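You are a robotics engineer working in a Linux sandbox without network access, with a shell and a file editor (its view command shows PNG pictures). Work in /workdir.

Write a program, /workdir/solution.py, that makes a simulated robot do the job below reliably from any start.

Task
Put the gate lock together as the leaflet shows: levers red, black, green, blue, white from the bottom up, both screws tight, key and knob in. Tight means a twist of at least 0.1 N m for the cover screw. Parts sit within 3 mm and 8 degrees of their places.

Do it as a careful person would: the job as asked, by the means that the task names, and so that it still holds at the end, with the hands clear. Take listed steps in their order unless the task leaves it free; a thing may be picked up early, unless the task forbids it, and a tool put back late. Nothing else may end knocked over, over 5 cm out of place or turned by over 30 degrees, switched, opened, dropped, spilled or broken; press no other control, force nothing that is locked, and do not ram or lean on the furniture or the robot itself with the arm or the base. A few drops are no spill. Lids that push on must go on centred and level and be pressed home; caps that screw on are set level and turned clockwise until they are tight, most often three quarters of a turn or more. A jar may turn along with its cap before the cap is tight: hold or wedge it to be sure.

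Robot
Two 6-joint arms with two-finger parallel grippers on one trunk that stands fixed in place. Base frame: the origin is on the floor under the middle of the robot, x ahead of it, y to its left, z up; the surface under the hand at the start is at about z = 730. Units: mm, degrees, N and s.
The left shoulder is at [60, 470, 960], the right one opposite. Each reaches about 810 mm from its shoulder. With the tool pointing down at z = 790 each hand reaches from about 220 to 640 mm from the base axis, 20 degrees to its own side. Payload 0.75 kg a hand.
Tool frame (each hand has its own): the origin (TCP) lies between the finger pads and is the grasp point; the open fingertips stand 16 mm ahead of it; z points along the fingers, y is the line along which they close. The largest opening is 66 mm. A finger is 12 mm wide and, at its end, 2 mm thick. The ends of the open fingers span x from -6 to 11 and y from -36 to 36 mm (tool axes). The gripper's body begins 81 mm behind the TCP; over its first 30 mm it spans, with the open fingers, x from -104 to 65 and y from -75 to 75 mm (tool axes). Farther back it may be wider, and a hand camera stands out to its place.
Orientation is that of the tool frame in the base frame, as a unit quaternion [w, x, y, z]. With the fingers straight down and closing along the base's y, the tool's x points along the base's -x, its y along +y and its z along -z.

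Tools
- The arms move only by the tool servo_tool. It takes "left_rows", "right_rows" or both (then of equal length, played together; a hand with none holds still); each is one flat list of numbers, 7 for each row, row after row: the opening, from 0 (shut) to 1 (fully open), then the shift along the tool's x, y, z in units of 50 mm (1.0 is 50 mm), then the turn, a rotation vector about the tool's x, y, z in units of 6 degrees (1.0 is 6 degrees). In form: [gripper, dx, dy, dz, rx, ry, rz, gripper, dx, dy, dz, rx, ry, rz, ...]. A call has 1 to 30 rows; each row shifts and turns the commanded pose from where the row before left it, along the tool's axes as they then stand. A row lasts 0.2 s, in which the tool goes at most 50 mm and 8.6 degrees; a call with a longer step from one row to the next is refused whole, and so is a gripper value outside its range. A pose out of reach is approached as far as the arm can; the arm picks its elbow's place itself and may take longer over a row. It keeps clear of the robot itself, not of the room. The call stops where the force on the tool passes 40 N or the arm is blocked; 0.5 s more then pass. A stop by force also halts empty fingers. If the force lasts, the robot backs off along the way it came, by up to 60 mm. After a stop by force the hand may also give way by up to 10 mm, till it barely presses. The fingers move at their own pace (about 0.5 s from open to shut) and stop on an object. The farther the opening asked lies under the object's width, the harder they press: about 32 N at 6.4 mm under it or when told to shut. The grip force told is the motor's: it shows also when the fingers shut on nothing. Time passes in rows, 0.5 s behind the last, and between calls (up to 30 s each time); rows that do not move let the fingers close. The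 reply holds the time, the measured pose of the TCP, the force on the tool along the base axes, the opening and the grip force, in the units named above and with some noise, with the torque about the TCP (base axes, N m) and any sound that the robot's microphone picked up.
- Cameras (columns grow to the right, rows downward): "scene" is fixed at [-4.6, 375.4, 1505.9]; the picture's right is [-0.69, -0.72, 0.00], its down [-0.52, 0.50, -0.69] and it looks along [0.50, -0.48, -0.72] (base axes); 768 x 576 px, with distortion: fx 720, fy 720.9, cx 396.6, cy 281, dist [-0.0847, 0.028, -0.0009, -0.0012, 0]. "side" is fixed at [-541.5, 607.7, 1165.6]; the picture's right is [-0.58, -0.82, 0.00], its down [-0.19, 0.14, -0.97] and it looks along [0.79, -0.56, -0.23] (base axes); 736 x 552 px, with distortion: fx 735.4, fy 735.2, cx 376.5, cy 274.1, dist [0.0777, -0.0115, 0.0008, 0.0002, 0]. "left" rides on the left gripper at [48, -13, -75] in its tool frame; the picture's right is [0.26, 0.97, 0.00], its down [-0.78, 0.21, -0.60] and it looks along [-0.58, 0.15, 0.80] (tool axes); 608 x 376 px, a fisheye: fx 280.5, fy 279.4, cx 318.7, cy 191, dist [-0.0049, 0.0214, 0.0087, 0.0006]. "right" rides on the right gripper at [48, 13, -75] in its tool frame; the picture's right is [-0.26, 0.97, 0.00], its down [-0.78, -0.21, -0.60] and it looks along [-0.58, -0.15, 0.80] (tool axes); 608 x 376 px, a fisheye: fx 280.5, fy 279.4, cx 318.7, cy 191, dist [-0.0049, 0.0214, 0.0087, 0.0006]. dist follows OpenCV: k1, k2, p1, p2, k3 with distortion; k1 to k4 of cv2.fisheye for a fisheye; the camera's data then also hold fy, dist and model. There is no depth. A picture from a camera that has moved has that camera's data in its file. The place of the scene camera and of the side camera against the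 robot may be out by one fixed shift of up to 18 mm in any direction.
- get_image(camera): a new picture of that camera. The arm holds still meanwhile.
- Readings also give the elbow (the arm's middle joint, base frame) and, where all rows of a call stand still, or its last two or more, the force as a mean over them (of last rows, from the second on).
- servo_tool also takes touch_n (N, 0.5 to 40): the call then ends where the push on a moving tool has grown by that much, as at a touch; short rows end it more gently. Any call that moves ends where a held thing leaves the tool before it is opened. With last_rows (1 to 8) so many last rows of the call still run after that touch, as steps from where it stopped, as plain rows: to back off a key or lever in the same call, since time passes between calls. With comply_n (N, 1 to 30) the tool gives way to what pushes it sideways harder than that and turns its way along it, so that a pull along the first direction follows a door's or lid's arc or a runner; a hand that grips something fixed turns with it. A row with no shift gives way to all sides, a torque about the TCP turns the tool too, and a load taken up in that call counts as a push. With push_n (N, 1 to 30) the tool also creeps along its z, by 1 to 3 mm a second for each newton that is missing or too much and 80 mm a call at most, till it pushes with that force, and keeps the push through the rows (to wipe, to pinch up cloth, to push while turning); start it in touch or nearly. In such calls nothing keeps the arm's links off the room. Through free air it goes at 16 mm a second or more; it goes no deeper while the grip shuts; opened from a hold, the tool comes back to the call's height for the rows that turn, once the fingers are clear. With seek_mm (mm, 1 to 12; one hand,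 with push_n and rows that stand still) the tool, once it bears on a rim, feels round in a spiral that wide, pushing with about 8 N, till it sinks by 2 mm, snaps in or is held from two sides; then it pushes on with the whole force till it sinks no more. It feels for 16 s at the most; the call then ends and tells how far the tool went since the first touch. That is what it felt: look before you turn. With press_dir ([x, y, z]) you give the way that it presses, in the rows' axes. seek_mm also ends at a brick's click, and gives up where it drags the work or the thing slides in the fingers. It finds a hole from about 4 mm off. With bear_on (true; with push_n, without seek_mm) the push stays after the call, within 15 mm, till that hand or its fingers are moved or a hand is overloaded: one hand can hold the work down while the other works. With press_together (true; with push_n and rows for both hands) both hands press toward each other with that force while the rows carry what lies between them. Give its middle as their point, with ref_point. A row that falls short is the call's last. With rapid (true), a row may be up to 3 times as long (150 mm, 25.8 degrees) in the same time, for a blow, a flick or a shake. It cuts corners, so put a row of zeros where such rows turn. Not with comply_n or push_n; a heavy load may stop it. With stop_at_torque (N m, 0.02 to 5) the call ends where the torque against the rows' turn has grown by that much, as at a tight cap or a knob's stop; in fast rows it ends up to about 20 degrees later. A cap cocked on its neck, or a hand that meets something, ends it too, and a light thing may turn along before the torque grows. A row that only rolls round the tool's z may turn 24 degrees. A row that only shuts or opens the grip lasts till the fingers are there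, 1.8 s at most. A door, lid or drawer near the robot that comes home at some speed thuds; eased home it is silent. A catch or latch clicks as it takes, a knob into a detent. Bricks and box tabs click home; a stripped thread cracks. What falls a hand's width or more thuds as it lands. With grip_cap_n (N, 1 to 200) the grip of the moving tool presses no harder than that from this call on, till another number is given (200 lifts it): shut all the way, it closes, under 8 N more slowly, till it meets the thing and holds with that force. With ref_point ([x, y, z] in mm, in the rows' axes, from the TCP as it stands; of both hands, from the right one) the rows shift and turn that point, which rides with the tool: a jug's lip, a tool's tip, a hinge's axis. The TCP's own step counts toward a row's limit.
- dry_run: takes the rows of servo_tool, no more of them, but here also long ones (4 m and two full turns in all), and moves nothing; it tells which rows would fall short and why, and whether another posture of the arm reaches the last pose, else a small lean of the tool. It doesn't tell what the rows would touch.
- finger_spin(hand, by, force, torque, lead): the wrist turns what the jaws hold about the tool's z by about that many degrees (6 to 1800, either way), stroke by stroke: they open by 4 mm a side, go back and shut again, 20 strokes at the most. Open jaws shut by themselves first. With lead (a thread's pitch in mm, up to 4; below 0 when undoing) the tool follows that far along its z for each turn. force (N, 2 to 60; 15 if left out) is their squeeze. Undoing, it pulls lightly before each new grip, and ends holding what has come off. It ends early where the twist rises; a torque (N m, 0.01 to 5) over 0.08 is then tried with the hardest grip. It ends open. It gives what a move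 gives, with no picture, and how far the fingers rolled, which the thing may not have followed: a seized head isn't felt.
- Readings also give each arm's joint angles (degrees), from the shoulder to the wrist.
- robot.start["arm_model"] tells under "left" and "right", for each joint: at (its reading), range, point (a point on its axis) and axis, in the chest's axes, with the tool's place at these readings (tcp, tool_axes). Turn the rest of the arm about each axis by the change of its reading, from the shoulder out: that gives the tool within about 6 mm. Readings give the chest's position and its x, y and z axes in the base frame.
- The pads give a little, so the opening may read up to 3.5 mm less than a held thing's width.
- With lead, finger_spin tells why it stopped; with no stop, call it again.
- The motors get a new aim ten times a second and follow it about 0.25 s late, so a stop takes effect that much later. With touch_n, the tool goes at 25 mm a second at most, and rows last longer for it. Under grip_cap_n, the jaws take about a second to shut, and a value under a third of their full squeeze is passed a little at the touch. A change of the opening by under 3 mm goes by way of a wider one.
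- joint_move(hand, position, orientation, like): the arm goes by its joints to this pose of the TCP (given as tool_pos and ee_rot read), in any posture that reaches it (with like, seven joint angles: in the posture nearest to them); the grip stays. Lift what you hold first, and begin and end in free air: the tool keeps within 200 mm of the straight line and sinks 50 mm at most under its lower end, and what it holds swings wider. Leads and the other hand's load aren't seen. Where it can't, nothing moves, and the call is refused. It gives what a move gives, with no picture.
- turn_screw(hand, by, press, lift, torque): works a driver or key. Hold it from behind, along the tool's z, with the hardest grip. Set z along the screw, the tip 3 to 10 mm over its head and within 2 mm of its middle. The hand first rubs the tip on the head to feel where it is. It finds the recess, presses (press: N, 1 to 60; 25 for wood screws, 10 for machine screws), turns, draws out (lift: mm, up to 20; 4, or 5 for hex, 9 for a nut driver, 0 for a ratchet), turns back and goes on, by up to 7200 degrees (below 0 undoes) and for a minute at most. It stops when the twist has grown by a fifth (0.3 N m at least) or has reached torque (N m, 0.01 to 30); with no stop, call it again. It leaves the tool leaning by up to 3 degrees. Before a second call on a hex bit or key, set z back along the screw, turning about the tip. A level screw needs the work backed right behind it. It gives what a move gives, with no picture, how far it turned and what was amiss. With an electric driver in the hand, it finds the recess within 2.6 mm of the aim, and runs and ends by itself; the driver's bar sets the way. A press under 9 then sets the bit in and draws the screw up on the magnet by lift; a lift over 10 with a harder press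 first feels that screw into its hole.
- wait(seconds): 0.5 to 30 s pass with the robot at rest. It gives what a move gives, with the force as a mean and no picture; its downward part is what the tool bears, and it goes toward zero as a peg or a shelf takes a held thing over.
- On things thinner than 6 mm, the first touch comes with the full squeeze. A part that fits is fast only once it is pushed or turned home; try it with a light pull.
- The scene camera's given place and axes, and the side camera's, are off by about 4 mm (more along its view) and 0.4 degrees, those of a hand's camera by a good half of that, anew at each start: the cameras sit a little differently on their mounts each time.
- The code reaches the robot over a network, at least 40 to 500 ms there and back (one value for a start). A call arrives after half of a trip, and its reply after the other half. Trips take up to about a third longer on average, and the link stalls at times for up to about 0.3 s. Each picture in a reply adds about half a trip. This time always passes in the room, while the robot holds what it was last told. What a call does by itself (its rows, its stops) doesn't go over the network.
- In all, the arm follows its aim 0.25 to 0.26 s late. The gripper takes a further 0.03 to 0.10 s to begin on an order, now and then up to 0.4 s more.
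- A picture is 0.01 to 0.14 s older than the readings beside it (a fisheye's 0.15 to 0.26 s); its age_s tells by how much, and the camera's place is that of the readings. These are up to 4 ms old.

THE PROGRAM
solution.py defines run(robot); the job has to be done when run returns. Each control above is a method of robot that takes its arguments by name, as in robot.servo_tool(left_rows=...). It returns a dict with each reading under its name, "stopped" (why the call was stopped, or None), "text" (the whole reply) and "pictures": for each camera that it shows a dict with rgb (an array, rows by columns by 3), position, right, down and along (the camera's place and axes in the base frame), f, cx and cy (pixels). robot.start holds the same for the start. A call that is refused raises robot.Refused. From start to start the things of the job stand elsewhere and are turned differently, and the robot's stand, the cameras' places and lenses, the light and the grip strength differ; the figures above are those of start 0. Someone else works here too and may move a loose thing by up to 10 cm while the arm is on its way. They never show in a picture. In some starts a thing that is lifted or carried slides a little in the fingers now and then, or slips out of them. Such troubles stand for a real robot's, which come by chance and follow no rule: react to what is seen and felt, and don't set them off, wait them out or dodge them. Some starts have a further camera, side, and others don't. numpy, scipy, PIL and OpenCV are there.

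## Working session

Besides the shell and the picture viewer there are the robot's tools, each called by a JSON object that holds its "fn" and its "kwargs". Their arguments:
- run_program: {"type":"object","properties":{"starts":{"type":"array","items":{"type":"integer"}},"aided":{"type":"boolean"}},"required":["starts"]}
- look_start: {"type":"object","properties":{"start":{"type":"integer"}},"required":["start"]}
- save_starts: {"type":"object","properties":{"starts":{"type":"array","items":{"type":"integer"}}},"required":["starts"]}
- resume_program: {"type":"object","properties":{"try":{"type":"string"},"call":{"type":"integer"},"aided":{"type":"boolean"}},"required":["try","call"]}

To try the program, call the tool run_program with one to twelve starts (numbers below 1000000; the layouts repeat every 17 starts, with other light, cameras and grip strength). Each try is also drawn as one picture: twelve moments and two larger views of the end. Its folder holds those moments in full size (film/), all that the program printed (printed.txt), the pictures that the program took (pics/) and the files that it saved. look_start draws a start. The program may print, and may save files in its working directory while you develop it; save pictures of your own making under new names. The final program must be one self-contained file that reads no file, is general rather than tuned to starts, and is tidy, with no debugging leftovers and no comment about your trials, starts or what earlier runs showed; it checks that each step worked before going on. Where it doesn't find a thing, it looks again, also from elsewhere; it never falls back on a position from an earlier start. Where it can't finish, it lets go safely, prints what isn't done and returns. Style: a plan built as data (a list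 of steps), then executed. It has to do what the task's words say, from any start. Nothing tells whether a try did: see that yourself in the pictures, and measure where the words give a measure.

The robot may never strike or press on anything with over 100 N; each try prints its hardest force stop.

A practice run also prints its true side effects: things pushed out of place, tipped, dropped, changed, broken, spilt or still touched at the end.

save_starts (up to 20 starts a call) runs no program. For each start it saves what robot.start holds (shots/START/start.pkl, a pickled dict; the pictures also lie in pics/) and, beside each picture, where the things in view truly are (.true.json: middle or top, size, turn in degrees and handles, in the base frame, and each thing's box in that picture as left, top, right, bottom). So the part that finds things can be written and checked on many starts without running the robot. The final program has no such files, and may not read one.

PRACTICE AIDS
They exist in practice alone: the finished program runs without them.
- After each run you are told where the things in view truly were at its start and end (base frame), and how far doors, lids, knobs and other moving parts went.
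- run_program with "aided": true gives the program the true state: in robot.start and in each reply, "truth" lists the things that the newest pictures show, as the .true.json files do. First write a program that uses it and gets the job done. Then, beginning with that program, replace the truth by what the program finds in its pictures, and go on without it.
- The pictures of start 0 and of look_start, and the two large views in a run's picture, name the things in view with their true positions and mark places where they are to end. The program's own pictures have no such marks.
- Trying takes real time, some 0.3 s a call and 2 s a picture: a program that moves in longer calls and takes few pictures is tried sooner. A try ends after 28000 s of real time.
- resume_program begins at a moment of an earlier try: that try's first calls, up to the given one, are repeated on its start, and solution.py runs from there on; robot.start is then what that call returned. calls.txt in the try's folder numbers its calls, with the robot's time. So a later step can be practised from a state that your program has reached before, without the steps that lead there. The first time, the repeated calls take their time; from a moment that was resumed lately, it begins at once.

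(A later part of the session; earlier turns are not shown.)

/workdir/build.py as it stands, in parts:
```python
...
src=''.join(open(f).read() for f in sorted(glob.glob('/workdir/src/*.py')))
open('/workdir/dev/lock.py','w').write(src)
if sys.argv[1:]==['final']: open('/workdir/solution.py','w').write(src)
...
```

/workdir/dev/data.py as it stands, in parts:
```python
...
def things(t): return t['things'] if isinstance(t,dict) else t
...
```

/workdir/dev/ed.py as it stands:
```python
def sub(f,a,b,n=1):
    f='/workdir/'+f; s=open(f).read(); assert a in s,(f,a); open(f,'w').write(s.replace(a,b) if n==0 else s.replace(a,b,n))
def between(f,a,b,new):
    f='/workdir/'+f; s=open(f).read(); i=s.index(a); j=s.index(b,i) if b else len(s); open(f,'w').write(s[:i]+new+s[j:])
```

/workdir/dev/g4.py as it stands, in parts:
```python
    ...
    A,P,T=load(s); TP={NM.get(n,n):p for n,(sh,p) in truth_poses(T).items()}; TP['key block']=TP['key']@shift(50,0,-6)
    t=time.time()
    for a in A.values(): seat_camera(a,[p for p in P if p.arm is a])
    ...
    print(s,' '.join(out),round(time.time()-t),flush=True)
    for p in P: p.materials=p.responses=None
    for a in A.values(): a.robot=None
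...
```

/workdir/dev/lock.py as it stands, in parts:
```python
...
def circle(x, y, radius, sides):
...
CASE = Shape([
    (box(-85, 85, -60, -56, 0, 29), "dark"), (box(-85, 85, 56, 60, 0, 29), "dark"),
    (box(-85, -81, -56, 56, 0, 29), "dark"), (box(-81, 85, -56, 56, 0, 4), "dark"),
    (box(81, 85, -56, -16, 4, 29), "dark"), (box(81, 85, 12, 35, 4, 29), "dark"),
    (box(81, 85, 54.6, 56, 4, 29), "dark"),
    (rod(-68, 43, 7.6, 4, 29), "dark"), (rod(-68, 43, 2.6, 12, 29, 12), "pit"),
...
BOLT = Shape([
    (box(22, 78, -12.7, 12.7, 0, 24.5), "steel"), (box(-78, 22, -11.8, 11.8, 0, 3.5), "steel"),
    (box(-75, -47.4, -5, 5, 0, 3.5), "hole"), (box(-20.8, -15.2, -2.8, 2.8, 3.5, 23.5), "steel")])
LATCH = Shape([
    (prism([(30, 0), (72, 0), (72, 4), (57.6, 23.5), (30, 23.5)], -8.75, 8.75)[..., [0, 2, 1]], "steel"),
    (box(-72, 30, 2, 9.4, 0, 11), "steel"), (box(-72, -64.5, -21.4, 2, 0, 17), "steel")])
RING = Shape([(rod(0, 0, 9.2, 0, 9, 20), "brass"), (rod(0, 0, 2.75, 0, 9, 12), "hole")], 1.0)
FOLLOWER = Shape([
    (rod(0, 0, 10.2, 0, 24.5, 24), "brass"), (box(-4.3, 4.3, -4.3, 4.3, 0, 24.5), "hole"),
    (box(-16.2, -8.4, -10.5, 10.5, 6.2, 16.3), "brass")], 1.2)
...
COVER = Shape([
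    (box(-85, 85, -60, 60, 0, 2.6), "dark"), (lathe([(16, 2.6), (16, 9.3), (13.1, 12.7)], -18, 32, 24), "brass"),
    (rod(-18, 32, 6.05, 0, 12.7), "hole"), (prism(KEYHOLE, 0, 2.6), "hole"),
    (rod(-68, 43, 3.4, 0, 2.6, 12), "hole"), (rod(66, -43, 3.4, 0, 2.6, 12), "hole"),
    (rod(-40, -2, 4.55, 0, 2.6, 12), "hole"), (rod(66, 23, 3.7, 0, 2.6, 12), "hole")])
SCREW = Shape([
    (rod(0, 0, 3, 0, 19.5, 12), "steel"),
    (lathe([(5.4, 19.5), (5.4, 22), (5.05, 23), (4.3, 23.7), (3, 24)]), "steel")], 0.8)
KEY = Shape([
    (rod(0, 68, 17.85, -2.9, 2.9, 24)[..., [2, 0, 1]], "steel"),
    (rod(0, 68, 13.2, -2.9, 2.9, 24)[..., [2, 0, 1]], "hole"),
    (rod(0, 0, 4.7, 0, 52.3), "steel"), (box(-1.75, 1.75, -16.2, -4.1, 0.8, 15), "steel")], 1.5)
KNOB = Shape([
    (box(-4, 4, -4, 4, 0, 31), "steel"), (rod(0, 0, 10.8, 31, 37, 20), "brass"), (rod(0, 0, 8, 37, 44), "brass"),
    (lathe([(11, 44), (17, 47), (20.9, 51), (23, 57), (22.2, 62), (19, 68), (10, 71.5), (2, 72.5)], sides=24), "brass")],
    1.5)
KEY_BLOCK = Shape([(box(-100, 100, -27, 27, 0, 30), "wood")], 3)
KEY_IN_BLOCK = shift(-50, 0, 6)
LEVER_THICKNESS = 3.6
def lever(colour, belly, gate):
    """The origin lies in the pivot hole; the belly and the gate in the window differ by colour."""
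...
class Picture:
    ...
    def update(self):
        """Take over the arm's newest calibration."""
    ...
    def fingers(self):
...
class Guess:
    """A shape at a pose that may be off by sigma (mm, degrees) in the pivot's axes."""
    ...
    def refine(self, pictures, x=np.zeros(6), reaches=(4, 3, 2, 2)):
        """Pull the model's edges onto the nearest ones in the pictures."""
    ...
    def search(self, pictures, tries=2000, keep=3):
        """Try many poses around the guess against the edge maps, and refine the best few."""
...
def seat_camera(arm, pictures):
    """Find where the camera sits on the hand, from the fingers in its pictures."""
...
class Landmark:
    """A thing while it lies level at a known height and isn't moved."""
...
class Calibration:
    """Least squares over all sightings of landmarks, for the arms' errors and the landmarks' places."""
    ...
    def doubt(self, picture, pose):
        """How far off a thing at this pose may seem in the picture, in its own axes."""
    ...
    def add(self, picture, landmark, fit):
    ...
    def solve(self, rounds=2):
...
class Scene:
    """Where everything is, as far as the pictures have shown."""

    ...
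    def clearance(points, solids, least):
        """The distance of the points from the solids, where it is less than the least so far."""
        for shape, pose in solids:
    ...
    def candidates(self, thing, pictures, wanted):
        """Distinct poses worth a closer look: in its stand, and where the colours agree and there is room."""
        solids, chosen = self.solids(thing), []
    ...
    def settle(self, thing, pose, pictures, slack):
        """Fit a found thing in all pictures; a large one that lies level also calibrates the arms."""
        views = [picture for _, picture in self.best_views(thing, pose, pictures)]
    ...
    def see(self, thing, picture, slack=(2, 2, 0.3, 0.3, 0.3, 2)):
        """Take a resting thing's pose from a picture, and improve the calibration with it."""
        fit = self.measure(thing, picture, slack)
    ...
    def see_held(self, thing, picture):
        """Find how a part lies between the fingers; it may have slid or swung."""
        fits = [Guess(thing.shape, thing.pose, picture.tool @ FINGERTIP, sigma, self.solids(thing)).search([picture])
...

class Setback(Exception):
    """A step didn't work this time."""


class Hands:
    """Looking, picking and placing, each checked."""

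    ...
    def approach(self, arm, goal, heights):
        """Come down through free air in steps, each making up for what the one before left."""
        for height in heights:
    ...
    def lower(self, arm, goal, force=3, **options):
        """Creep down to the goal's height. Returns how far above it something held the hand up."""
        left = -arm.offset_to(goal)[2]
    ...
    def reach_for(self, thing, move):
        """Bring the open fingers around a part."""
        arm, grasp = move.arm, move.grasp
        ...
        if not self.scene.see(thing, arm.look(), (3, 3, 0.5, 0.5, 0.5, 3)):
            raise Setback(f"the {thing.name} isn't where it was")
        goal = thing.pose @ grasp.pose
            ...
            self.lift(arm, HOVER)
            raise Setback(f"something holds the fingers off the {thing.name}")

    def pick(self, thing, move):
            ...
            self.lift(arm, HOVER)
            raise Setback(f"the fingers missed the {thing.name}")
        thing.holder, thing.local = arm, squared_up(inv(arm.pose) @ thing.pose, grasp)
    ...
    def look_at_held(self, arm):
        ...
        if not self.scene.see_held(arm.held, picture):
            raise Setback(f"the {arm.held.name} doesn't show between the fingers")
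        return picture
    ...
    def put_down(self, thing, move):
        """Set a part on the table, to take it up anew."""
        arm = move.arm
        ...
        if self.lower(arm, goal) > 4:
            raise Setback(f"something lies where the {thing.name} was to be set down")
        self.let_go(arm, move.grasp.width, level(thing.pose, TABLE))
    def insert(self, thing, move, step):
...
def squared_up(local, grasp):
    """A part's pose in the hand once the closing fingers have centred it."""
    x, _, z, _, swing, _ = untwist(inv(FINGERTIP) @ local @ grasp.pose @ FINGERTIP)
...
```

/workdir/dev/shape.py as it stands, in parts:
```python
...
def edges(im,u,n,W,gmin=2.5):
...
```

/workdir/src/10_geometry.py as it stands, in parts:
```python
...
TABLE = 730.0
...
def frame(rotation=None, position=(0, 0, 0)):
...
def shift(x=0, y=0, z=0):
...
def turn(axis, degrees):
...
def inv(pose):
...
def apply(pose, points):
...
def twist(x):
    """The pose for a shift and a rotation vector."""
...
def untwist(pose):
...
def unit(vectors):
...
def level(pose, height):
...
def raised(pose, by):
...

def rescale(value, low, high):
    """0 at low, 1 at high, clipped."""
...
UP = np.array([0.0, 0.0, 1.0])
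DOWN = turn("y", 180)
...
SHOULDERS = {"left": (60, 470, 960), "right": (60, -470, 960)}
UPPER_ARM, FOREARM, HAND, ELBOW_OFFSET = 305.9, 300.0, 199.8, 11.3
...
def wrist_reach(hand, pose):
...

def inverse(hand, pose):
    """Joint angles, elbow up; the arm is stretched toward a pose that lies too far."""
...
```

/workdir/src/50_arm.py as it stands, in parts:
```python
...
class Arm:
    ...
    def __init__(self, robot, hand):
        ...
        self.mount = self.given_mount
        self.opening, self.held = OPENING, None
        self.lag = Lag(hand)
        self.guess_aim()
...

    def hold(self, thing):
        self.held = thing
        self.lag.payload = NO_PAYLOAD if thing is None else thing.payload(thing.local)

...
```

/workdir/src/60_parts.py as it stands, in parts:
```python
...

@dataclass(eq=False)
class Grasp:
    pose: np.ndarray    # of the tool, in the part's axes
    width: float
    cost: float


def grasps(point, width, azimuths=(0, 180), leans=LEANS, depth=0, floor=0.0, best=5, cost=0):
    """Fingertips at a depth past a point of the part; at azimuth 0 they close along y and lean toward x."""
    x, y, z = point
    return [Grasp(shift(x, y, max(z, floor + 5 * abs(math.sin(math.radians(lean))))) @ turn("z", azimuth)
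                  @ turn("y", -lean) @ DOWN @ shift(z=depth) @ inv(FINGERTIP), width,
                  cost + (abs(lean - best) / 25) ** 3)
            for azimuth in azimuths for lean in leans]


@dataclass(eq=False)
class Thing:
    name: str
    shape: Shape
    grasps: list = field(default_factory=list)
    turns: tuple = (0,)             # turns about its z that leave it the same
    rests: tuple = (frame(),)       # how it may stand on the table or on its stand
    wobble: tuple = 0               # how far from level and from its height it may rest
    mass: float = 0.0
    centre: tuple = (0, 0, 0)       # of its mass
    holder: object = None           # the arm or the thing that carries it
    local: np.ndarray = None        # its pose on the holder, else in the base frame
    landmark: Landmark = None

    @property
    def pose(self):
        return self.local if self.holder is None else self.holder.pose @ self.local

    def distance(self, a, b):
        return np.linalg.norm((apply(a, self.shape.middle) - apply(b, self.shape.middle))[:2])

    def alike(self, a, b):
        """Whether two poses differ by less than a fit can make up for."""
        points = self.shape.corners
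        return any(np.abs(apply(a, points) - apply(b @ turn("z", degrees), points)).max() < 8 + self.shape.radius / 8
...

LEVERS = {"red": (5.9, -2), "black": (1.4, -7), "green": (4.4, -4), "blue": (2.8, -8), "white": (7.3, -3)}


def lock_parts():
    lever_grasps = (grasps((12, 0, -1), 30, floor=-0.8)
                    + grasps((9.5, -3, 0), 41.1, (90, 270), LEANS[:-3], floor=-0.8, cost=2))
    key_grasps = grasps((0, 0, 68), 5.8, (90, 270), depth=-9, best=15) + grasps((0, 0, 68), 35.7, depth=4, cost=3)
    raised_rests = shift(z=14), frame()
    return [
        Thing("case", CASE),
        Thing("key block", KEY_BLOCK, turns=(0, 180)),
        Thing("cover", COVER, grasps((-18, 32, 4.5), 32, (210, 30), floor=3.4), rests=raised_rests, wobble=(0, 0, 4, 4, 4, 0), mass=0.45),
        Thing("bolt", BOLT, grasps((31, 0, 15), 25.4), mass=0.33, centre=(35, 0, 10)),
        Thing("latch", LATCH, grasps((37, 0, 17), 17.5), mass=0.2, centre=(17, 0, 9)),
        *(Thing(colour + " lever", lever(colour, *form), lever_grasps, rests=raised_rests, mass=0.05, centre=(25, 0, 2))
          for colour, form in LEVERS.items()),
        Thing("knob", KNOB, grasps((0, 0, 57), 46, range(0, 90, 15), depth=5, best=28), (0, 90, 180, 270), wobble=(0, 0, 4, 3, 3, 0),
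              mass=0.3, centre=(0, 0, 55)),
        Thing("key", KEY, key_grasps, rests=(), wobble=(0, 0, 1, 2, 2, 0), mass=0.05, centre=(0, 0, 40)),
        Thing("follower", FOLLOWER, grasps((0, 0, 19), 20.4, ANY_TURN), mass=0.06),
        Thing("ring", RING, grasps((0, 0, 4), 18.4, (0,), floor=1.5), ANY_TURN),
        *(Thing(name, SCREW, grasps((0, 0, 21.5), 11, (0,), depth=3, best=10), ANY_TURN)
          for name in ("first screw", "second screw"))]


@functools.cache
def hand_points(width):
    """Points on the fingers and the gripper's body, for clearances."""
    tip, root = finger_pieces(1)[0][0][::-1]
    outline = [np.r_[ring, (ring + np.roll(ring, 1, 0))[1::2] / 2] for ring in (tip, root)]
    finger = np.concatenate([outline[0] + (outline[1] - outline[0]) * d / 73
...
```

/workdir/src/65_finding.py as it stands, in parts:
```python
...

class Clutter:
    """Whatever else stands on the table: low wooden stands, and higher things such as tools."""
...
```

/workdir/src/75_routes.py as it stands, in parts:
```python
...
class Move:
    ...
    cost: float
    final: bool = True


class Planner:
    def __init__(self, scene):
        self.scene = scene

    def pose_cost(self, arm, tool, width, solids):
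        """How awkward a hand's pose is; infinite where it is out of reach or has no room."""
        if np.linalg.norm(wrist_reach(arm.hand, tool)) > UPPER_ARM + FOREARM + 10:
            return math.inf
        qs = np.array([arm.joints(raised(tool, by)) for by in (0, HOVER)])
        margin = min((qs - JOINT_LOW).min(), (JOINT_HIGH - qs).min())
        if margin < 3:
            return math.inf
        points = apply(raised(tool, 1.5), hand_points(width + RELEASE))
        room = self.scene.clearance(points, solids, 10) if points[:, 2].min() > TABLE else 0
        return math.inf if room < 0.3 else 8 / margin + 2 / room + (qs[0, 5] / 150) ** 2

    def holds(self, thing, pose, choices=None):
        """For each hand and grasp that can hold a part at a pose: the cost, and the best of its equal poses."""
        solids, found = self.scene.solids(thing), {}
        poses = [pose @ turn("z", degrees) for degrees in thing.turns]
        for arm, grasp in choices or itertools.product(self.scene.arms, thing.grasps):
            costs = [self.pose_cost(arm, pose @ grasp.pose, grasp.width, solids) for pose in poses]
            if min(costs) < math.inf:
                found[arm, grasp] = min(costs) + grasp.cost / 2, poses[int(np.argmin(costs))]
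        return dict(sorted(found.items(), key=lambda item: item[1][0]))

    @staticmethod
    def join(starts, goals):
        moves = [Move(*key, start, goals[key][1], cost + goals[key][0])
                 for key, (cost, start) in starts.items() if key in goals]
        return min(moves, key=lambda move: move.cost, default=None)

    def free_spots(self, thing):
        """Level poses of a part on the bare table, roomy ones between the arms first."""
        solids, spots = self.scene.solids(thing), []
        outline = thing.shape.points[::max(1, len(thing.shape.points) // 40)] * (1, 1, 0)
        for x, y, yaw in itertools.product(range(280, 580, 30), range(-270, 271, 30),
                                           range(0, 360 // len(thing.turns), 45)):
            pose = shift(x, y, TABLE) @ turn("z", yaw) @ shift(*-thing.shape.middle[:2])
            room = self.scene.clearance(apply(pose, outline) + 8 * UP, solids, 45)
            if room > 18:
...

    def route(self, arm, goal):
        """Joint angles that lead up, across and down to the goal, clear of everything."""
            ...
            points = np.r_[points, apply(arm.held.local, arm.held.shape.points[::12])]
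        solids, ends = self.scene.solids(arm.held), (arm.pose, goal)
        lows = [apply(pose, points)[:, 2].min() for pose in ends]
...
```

View /workdir/m1.png

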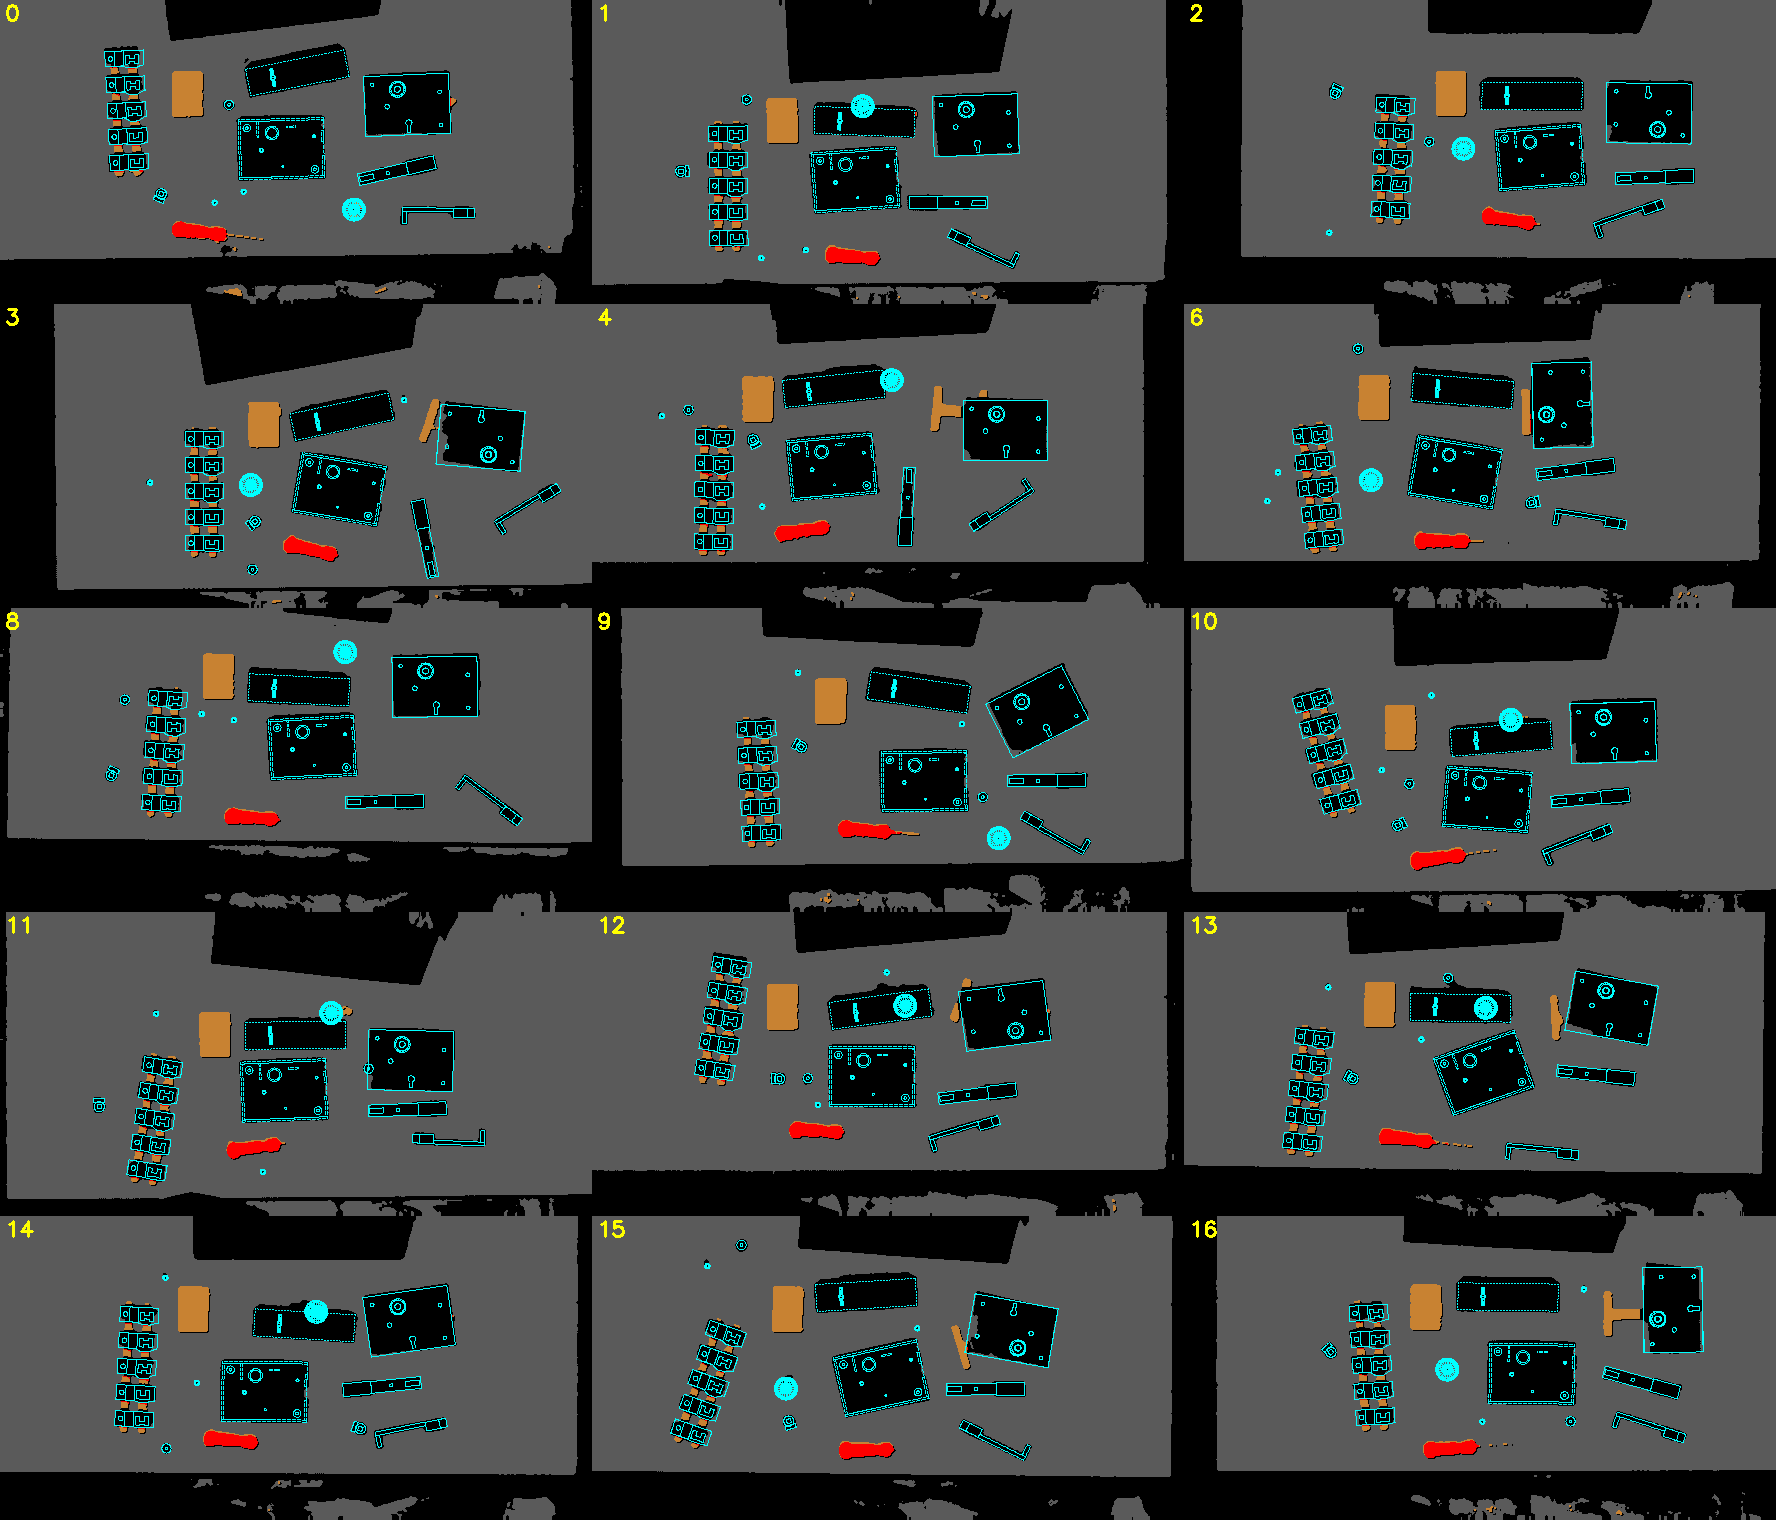

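```bash
cd /workdir; export OMP_NUM_THREADS=1; python3 - <<'E'
import sys; sys.path.insert(0,'dev')
from ed import *
f='src/10_geometry.py'
sub(f,'''def rescale(''','''def swung(pose, point, degrees):
    """Turned about the upright axis through a point."""
    return shift(*point) @ turn("z", degrees) @ shift(*-point) @ pose


def rescale(''')
sub(f,'''def inverse(hand''','''def bearing(hand, point):
    x, y, _ = point - SHOULDERS[hand]
    return math.degrees(math.atan2(y, x))


def reach(hand, point):
    return np.linalg.norm((point - SHOULDERS[hand])[:2])


def inverse(hand''')
f='src/65_finding.py'
between(f,'class Clutter',None,'''def footprints(solids):
    cells = np.zeros(MAP_SIZE, np.uint8)
    for shape, pose in solids:
        corners = np.round((apply(pose, shape.corners)[:, :2] - MAP_CORNER) / CELL).astype(np.int32)
        cv2.fillConvexPoly(cells, cv2.convexHull(corners[:, ::-1].copy()), 1)
    return cells > 0


def gaps(taken):
    """A map of the distance to the nearest taken cell."""
    return CELL * (cv2.distanceTransform((~taken).astype(np.uint8), cv2.DIST_L2, 3) - 0.5)


def look_up(cells, points):
    i, j = np.clip(np.round((points[:, :2] - MAP_CORNER) / CELL).astype(int), 0, MAP_SIZE - 1).T
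    return cells[i, j]


class Clutter:
    """Where the table is bare, and what else stands on it: low wooden stands, and higher things such as tools."""
    middle, radius = np.zeros(3), math.inf

    def __init__(self, pictures, solids):
        view = TopView(pictures, solids)
        bare = cv2.medianBlur(np.minimum(view.share("table", 0), view.share("table", 12)), 3) > 0.5
        other = (view.sum("anything", 12) > 0.05) & ~bare & (gaps(footprints(solids)) > 8)
        wooden = cv2.medianBlur(view.share("ground", 12), 5) > 0.5
        _, regions = cv2.connectedComponents(cv2.morphologyEx(other.astype(np.uint8), cv2.MORPH_OPEN, np.ones((2, 2))))
        beyond = np.isin(regions, np.r_[0, regions[0], regions[-1], regions[:, 0], regions[:, -1]])
        self.gaps = {height: gaps(~beyond & cells) for height, cells in ((14, wooden), (32, ~wooden))}
        standing = footprints([(shape, pose) for shape, pose in solids if abs(pose[2, 3] - TABLE) < 2])
        self.bare = bare | (gaps(standing) < 12) & ~other

    def distance(self, points):
        return np.min([np.maximum(look_up(cells, points), points[:, 2] - TABLE - height)
                       for height, cells in self.gaps.items()], 0)
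''')
f='src/60_parts.py'
between(f,'@dataclass(eq=False)\nclass Thing','LEVERS =','''@dataclass(eq=False)
class Thing:
    name: str
    shape: Shape
    grasps: list = field(default_factory=list)
    turns: tuple = (0,)             # turns about its z that leave it the same
    rests: tuple = (frame(),)       # how it may stand on the table or on its stand
    wobble: tuple = 0               # how far from such a rest it may be
    mass: float = 0.0
    centre: tuple = (0, 0, 0)       # of its mass
    stand: object = None            # the thing that it may stick in
    holder: object = None           # the arm or the thing that carries it
    local: np.ndarray = None        # its pose on the holder, else in the base frame
    landmark: Landmark = None
    last_seen: np.ndarray = None    # where it was when it was lost
    home: np.ndarray = None         # where it was found

    @property
    def pose(self):
        """None while it isn't known."""
        if self.holder is None:
            return self.local
        carrier = self.holder.pose
        return None if carrier is None else carrier @ self.local

    def put(self, pose, holder=None):
        self.holder = holder
        self.local = pose if holder is None else inv(holder.pose) @ pose

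    def lose(self):
        if self.pose is not None:
            self.last_seen = apply(self.pose, self.shape.middle)
        self.holder = self.local = self.landmark = None

    def carries(self, other):
        return other is self or isinstance(other.holder, Thing) and self.carries(other.holder)

    def distance(self, a, b):
        return np.linalg.norm((apply(a, self.shape.middle) - apply(b, self.shape.middle))[:2])

    def alike(self, a, b):
        """Whether two poses differ by less than a fit can make up for."""
        points = self.shape.corners
        return any(np.abs(apply(a, points) - apply(b @ turn("z", degrees), points)).max() < 8 + self.shape.radius / 8
                   for degrees in self.turns)

    def payload(self, in_hand):
        return self.mass, apply(in_hand, self.centre)


''')
between(f,'def lock_parts','@functools.cache','''def lock_parts():
    """Everything that is looked for, the most striking first."""
    wall_grasps = [grasp for x in (-40, -20, 20, 40) for y in (-58, 58)
                   for grasp in grasps((x, y, 19), 4, leans=LEANS[:7])]
    lever_grasps = (grasps((12, 0, -1), 30, floor=-0.8)
                    + grasps((9.5, -3, 0), 41.1, (90, 270), LEANS[:-3], floor=-0.8, cost=2))
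    key_grasps = grasps((0, 0, 68), 5.8, (90, 270), depth=-9, best=15) + grasps((0, 0, 68), 35.7, depth=4, cost=3)
    on_stand, block = (shift(z=14), frame()), Thing("key block", KEY_BLOCK, turns=(0, 180))
    return [
        Thing("case", CASE, wall_grasps),
        *(Thing(colour + " lever", lever(colour, *form), lever_grasps, rests=on_stand, mass=0.05, centre=(25, 0, 2))
          for colour, form in LEVERS.items()),
        Thing("cover", COVER, grasps((-18, 32, 4.5), 32, (210, 30), LEANS[:7], floor=3.4), rests=on_stand,
              wobble=(0, 0, 4, 4, 4, 0), mass=0.45),
        Thing("bolt", BOLT, grasps((31, 0, 15), 25.4), mass=0.33, centre=(35, 0, 10)),
        Thing("latch", LATCH, grasps((37, 0, 17), 17.5), mass=0.2, centre=(17, 0, 9)),
        Thing("knob", KNOB, grasps((0, 0, 57), 46, range(0, 90, 15), depth=5, best=28), (0, 90, 180, 270),
              wobble=(0, 0, 4, 3, 3, 0), mass=0.3, centre=(0, 0, 55)),
        block,
        Thing("key", KEY, key_grasps, rests=(), wobble=(0, 0, 1, 2, 2, 0), mass=0.05, centre=(0, 0, 40), stand=block),
        Thing("follower", FOLLOWER, grasps((0, 0, 19), 20.4, ANY_TURN), mass=0.06),
        Thing("ring", RING, grasps((0, 0, 4), 18.4, (0,), floor=1.5), ANY_TURN),
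        *(Thing(name, SCREW, grasps((0, 0, 21.5), 11, (0,), depth=3, best=10), ANY_TURN)
          for name in ("first screw", "second screw"))]


''')
f='src/50_arm.py'
sub(f,'''        self.opening, self.held = OPENING, None
''','''        self.opening, self.held, self.held_width = OPENING, None, 0
        self.table_colour = None
''')
sub(f,'''    def hold(self, thing):
        self.held = thing
''','''    def hold(self, thing, width=0):
        self.held, self.held_width = thing, width
''')
E
cat > src/70_scene.py <<'E'


# ---------------------------------------------------------------- the scene

FOUND = 0.3     # the least share of its edges that must show for a thing to count as found from afar
SEEN = 0.42     # the same from close by


class Scene:
    """Where everything is, as far as the pictures have shown."""

    def __init__(self, arms):
        self.arms = arms
        self.calibration = Calibration(arms)
        self.things = {thing.name: thing for thing in lock_parts()}
        self.clutter = None

    def solids(self, *but):
        return [(thing.shape, thing.pose) for thing in self.things.values()
                if thing.pose is not None and thing not in but]

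    def obstacles(self, *but):
        """The clutter, and all but some things and what they carry."""
        left_out = [other for other in self.things.values() for thing in but if thing and thing.carries(other)]
        return self.solids(*left_out) + ([(self.clutter, frame())] if self.clutter else [])

    @staticmethod
    def clearance(points, solids, least):
        """The distance of the points from the solids, where it is less than the least so far."""
        for shape, pose in solids:
            local = apply(inv(pose), points)
            near = local[np.linalg.norm(local - shape.middle, axis=1) < shape.radius + max(least, 0)]
            if len(near):
                least = min(least, shape.distance(near).min())
        return least

    def guess(self, thing, picture, slack):
        """A thing may be off by slack about its middle, and by what the calibration leaves open."""
        pose = thing.pose
        pivot = frame(pose[:3, :3] if pose[2, 2] > 0.9 else None, apply(pose, thing.shape.middle))
        sigma = np.hypot(self.calibration.doubt(picture, pivot), slack)
        return Guess(thing.shape, pose, pivot, sigma, self.solids(thing))

    def best_views(self, thing, pictures):
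        """The pictures that show a fair part of a thing, each with the length of its edges."""
        solids = self.solids(thing)
        views = [(picture.outline(thing.shape, thing.pose, solids + picture.fingers())[3].sum(), picture)
                 for picture in pictures]
        most = max(length for length, _ in views)
        return sorted((view for view in views if view[0] > 0.2 * most), key=lambda view: -view[0])

    def candidates(self, thing, pictures, wanted):
        """Distinct poses worth a closer look: in its stand, and where the colours agree and there is room."""
        solids, chosen = self.solids(), []
        for agreement, pose in TopView(pictures, solids).proposals(thing):
            if len(chosen) == 10 or chosen and agreement < 0.75 * chosen[0][0]:
                break
            near = [other for _, other in chosen if thing.distance(pose, other) < thing.shape.radius]
            if (len(near) < 4 and not any(thing.alike(pose, other) for other in near) and wanted(pose)
                    and self.clearance(apply(pose, thing.shape.corners), solids, 0) > -4):
                chosen.append((agreement, pose))
        if thing.stand and thing.stand.pose is not None:
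            chosen += [(1, thing.stand.pose @ turn("z", degrees) @ KEY_IN_BLOCK) for degrees in thing.stand.turns]
        return chosen

    def find(self, thing, pictures, wanted=lambda pose: True):
        """Look for a lost thing, and take the candidate that its colours and edges bear out best."""
        slack = np.hypot((2.5, 2.5, 0.3, 0.3, 0.3, yaw_step(thing.shape) / 3), thing.wobble)
        tried = []
        for agreement, pose in self.candidates(thing, pictures, wanted):
            thing.put(pose)
            views = self.best_views(thing, pictures)[:3]
            support = sum(self.guess(thing, picture, slack).search([picture], keep=2).support for _, picture in views)
            tried.append((support / (40 + sum(length for length, _ in views)), agreement, pose))
        score, _, pose = max(tried, key=lambda entry: entry[0] * entry[1], default=(0, 0, None))
        thing.put(pose if score > FOUND else None)
        if score > FOUND:
            self.settle(thing, pictures, slack)
            thing.home = thing.pose
        return score > FOUND

    def settle(self, thing, pictures, slack):
        """Fit a found thing in all pictures; a large one that lies level also calibrates the arms."""
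        views, rest = [picture for _, picture in self.best_views(thing, pictures)], thing.pose
        steady = rest[2, 2] > 0.9 and not np.any(thing.wobble)
        if not steady or thing.shape.radius < 30:
            thing.put(self.guess(thing, views[0], slack).search(views[:5]).pose)
            thing.landmark = Landmark(level(thing.pose, rest[2, 3])) if steady else None
            return
        thing.landmark = Landmark(rest)
        for picture in views:
            fit = self.guess(thing, picture, slack).search([picture])
            if fit.score > 0.5 and fit.support > 100:
                self.calibration.add(picture, thing.landmark, fit)
                self.calibration.solve(1)
                thing.put(thing.landmark.pose)
                for other in pictures:
                    other.update()
        for other in self.things.values():
            if other.landmark is not None and other.holder is None:
                other.put(other.landmark.pose)

    def see(self, thing, picture, slack=(2, 2, 0.3, 0.3, 0.3, 2)):
        """Take a resting thing's pose from a picture, and improve the calibration with it."""
        fit = self.guess(thing, picture, slack).search([picture])
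        if fit.score < SEEN or fit.support < 40:
            return False
        seen = inv(picture.tool) @ fit.pose
        if thing.landmark is not None:
            if thing.distance(fit.pose, thing.landmark.pose) > 3:
                thing.landmark = Landmark(level(fit.pose, thing.landmark.pose[2, 3]))
            self.calibration.add(picture, thing.landmark, fit)
            self.calibration.solve(1)
            picture.update()
        thing.put(picture.tool @ seen, thing.holder)
        return True

    def see_held(self, thing, picture):
        """Find how a part lies between the fingers; it may have slid or swung."""
        fits = [Guess(thing.shape, thing.pose, picture.tool @ FINGERTIP, sigma, self.solids(thing)).search([picture])
                for sigma in ((1, 0.4, 1, 1, 2, 1), (4, 0.5, 4, 2, 10, 2))]
        fit = fits[1] if fits[1].score > fits[0].score + 0.04 else fits[0]
        if fit.score > SEEN:
            thing.put(fit.pose, picture.arm)
        return fit.score > SEEN

    def see_turn(self, thing, picture):
        """Find how a nearly round part is turned about its own axis."""
        poses = [thing.pose @ turn("z", degrees) for degrees in range(0, 360 // len(thing.turns), 10)]
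        fits = [Guess(thing.shape, pose, pose @ shift(*thing.centre), (0.2, 0.2, 0.2, 1, 1, 6),
                      self.solids(thing)).refine([picture], reaches=(3, 2, 2)) for pose in poses]
        thing.put(max(fits, key=lambda fit: fit.score).pose, thing.holder)
E
python3 - <<'E'
import sys; sys.path.insert(0,'/workdir/dev')
from ed import *
f='src/75_routes.py'
between(f,'class Planner','    def route','''class Planner:
    def __init__(self, scene):
        self.scene = scene

    def pose_cost(self, arm, tool, width, payload, solids, squeeze=0):
        """How awkward a hand's pose is; infinite where it is out of reach or has no room."""
        if np.linalg.norm(wrist_reach(arm.hand, tool)) > UPPER_ARM + FOREARM + 10:
            return math.inf
        qs = np.array([arm.joints(raised(tool, by)) for by in (0, HOVER)])
        margin = min((qs - JOINT_LOW).min(), (JOINT_HIGH - qs).min()) + squeeze
        if margin < 1.5:
            return math.inf
        points = apply(raised(tool, 1.5), hand_points(width + RELEASE))
        room = squeeze + self.scene.clearance(points, solids, 10) if points[:, 2].min() > TABLE - squeeze else 0
        overload = max(0, arm.load(tool, payload) + 0.04 - LIFTING_LIMIT)
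        return math.inf if room < 0.3 else 8 / margin + 2 / room + (qs[0, 5] / 150) ** 2 + 30 * overload

    def holds(self, thing, pose, choices=None, without=None):
        """For each hand and grasp that can hold a part at a pose: the cost, and the best of its equal poses."""
        solids, found = self.scene.obstacles(thing, without), {}
        poses = [pose @ turn("z", degrees) for degrees in thing.turns]
        for arm, grasp in choices or itertools.product(self.scene.arms, thing.grasps):
            payload, squeeze = thing.payload(inv(grasp.pose)), 0 if grasp in thing.grasps else 2.5
            costs = [self.pose_cost(arm, pose @ grasp.pose, grasp.width, payload, solids, squeeze) for pose in poses]
            if min(costs) < math.inf:
                found[arm, grasp] = min(costs) + grasp.cost / 2, poses[int(np.argmin(costs))]
        return dict(sorted(found.items(), key=lambda item: item[1][0]))

    def first_holds(self, thing):
        """How a part can be taken where it is; if it is in a hand already, that hold alone."""
        if isinstance(thing.holder, Arm):
            return {(thing.holder, Grasp(inv(thing.local), thing.holder.held_width, 0)): (0, thing.pose)}
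        return self.holds(thing, thing.pose)

    @staticmethod
    def join(starts, goals, final=False):
        moves = [Move(*key, start, goals[key][1], cost + goals[key][0], final)
                 for key, (cost, start) in starts.items() if key in goals]
        return min(moves, key=lambda move: move.cost, default=None)

    def free_spots(self, thing):
        """Level poses of a part on the bare table, roomy ones between the arms first."""
        room, spots = gaps(~self.scene.clutter.bare | footprints(self.scene.solids(thing))), []
        outline = thing.shape.points[::len(thing.shape.points) // 80 + 1]
        for x, y, yaw in itertools.product(range(270, 580, 25), range(-600, 351, 25),
                                           range(0, 360 // len(thing.turns), 45)):
            pose = shift(x, y, TABLE) @ turn("z", yaw) @ shift(*-thing.shape.middle[:2])
            gap = min(45, look_up(room, apply(pose, outline)).min())
            if gap > 16:
                spots.append((math.hypot(x - 360, 1.5 * y) - 4 * gap, pose))
        return [pose for _, pose in sorted(spots, key=lambda spot: spot[0])]

    def next_move(self, thing, goal):
        """The move to the goal, or to a spot from which the part can be taken up in a better way."""
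        starts = self.first_holds(thing)
        best = starts and self.join(starts, self.holds(thing, goal, list(starts)), True)
        if not starts or best and best.cost < 8:
            return best or None
        least, goals = best.cost - 4 if best else math.inf, self.holds(thing, goal)
        for count, spot in enumerate(self.free_spots(thing) if goals else []):
            if best and count > 60:
                break
            first = self.join(starts, self.holds(thing, spot, list(starts)[:5]))
            second = first and self.join(self.holds(thing, spot, list(goals)[:5]), goals)
            if second and first.cost + second.cost < least:
                best, least = first, first.cost + second.cost
        return best

    def move_aside(self, thing, away_from=None):
        """The move of a part to a free spot."""
        starts = self.first_holds(thing)
        for spot in self.free_spots(thing) if starts else []:
            if away_from is None or thing.distance(spot, away_from) > thing.shape.radius + 120:
                move = self.join(starts, self.holds(thing, spot, list(starts)[:5]))
                if move and move.cost < next(iter(starts.values()))[0] + 3:
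                    return move
        return None

    def blocker(self, thing):
        """A loose part without which the hands could get at this one."""
        loose = [other for other in self.scene.things.values()
                 if other is not thing and other.mass and other.holder is None and other.pose is not None]
        for other in sorted(loose, key=lambda other: other.distance(other.pose, thing.pose))[:4]:
            if self.holds(thing, thing.pose, without=other):
                return other
        return None

    def slide(self, thing, cost, limit):
        """The cheapest shift of a thing over the table that runs into nothing and keeps it near its home."""
        points, solids = apply(thing.pose, thing.shape.points[::5]), self.scene.obstacles(thing)
        least, steps = self.scene.clearance(points, solids, 6) - 0.5, [np.zeros(3)]
        for x, y in circle(0, 0, 1, 24):
            for step in np.outer(np.arange(4, 100, 4), (x, y, 0)):
                if self.scene.clearance(points + step, solids, 6) < least:
                    break
                if thing.distance(shift(*step) @ thing.pose, thing.home) < limit:
                    steps.append(step)
        return min(steps, key=lambda step: cost(step) + 0.1 * np.linalg.norm(step))

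    def viewpoints(self, arm, point):
        """Poses from which a hand's camera looks down on a place from three sides."""
        for yaw in bearing(arm.hand, point) + np.array([-40, 40, 0]):
            poses = [shift(*point[:2], TABLE) @ turn("z", yaw) @ turn("y", lean) @ DOWN @ shift(25, 0, -210)
                     for lean in (15, 0, -15, -30, -40)]
            yield from [pose for pose in poses if joint_margin(arm.hand, pose) > 5 and pose[0, 3] < 560][:1]

    def stance(self, head, swings):
        """The hand and the pose, as upright as can be, that put the fingertips at a screw's head."""
        for lean in range(2, 33, 2):
            for arm in sorted(self.scene.arms, key=lambda arm: reach(arm.hand, head)):
                pose = turn("z", bearing(arm.hand, head)) @ turn("y", -lean) @ DOWN
                poses = [shift(*head + by * UP) @ turn("z", swing) @ pose @ shift(z=-16)
                         for swing in swings for by in (0, HOVER)]
                if all((JOINT_LOW + 2 < arm.joints(pose)).all() for pose in poses):
                    return arm, pose
        raise Setback("the screw is out of reach")

''')
sub(f,'''@dataclass
class Move:''','''class Setback(Exception):
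    """A step didn't work this time."""


@dataclass
class Move:''')
sub(f,'final: bool = True','final: bool')
sub(f,'solids, ends = self.scene.solids(arm.held), (arm.pose, goal)','solids, ends = self.scene.obstacles(arm.held), (arm.pose, goal)')
E
cat > src/80_skills.py <<'E'


# ---------------------------------------------------------------- skills

PARKING = {"left": shift(330, 440, 930) @ DOWN, "right": shift(330, -500, 930) @ DOWN}
# Places (x, y), headings and leans from which the hands' cameras cover the table.
OVERVIEWS = {
    "left": [(400, 100, 0, 15), (450, 160, 30, 15), (550, 220, 30, 0), (350, 330, 0, 15)],
    "right": [(300, -20, 0, 15), (500, -200, 0, 15), (500, -260, 60, 15), (500, -440, 60, 15), (300, -560, 90, 15)]}


class Hands:
    """Looking, picking and placing, each checked."""

    def __init__(self, robot):
        self.robot = robot
        self.arms = {hand: Arm(robot, hand) for hand in SHOULDERS}
        self.scene = Scene(list(self.arms.values()))
        self.planner = Planner(self.scene)

    @staticmethod
    def check(stopped):
        if stopped:
            raise Setback(stopped)

    def park(self, arm):
        if np.linalg.norm(arm.offset_to(PARKING[arm.hand])) > 60:
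            self.check(arm.follow(self.planner.route(arm, PARKING[arm.hand])))

    def travel(self, arm, goal):
        for other in self.scene.arms:
            if other is not arm:
                self.park(other)
        self.check(arm.follow(self.planner.route(arm, goal), rest=1))

    def approach(self, arm, goal, heights):
        """Come down through free air in steps, each making up for what the one before left."""
        for height in heights:
            self.check(arm.line(raised(goal, height)))

    def lower(self, arm, goal, force=3, **options):
        """Creep down to the goal's height. Returns how far above it something held the hand up."""
        left = -arm.offset_to(goal)[2]
        while left > 0.7:
            self.check(arm.press(force, left, **options))
            left, before = -arm.offset_to(goal)[2], left
            if before - left < 1 or options:
                break
        return left

    def lift(self, arm, height):
        self.check(arm.line(raised(arm.pose, 4), raised(arm.pose, height), pace=20, rest=1))

    # Looking

    def view(self, arm, pose):
        if arm.held is None:
            arm.opening = OPENING
        self.travel(arm, pose)
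        return arm.look()

    def overview(self, arm):
        return [self.view(arm, shift(x, y, 960) @ turn("z", yaw) @ turn("y", lean) @ DOWN)
                for x, y, yaw, lean in OVERVIEWS[arm.hand]]

    def views_of(self, point):
        """Pictures of a place, taken one by one by the nearest free hand."""
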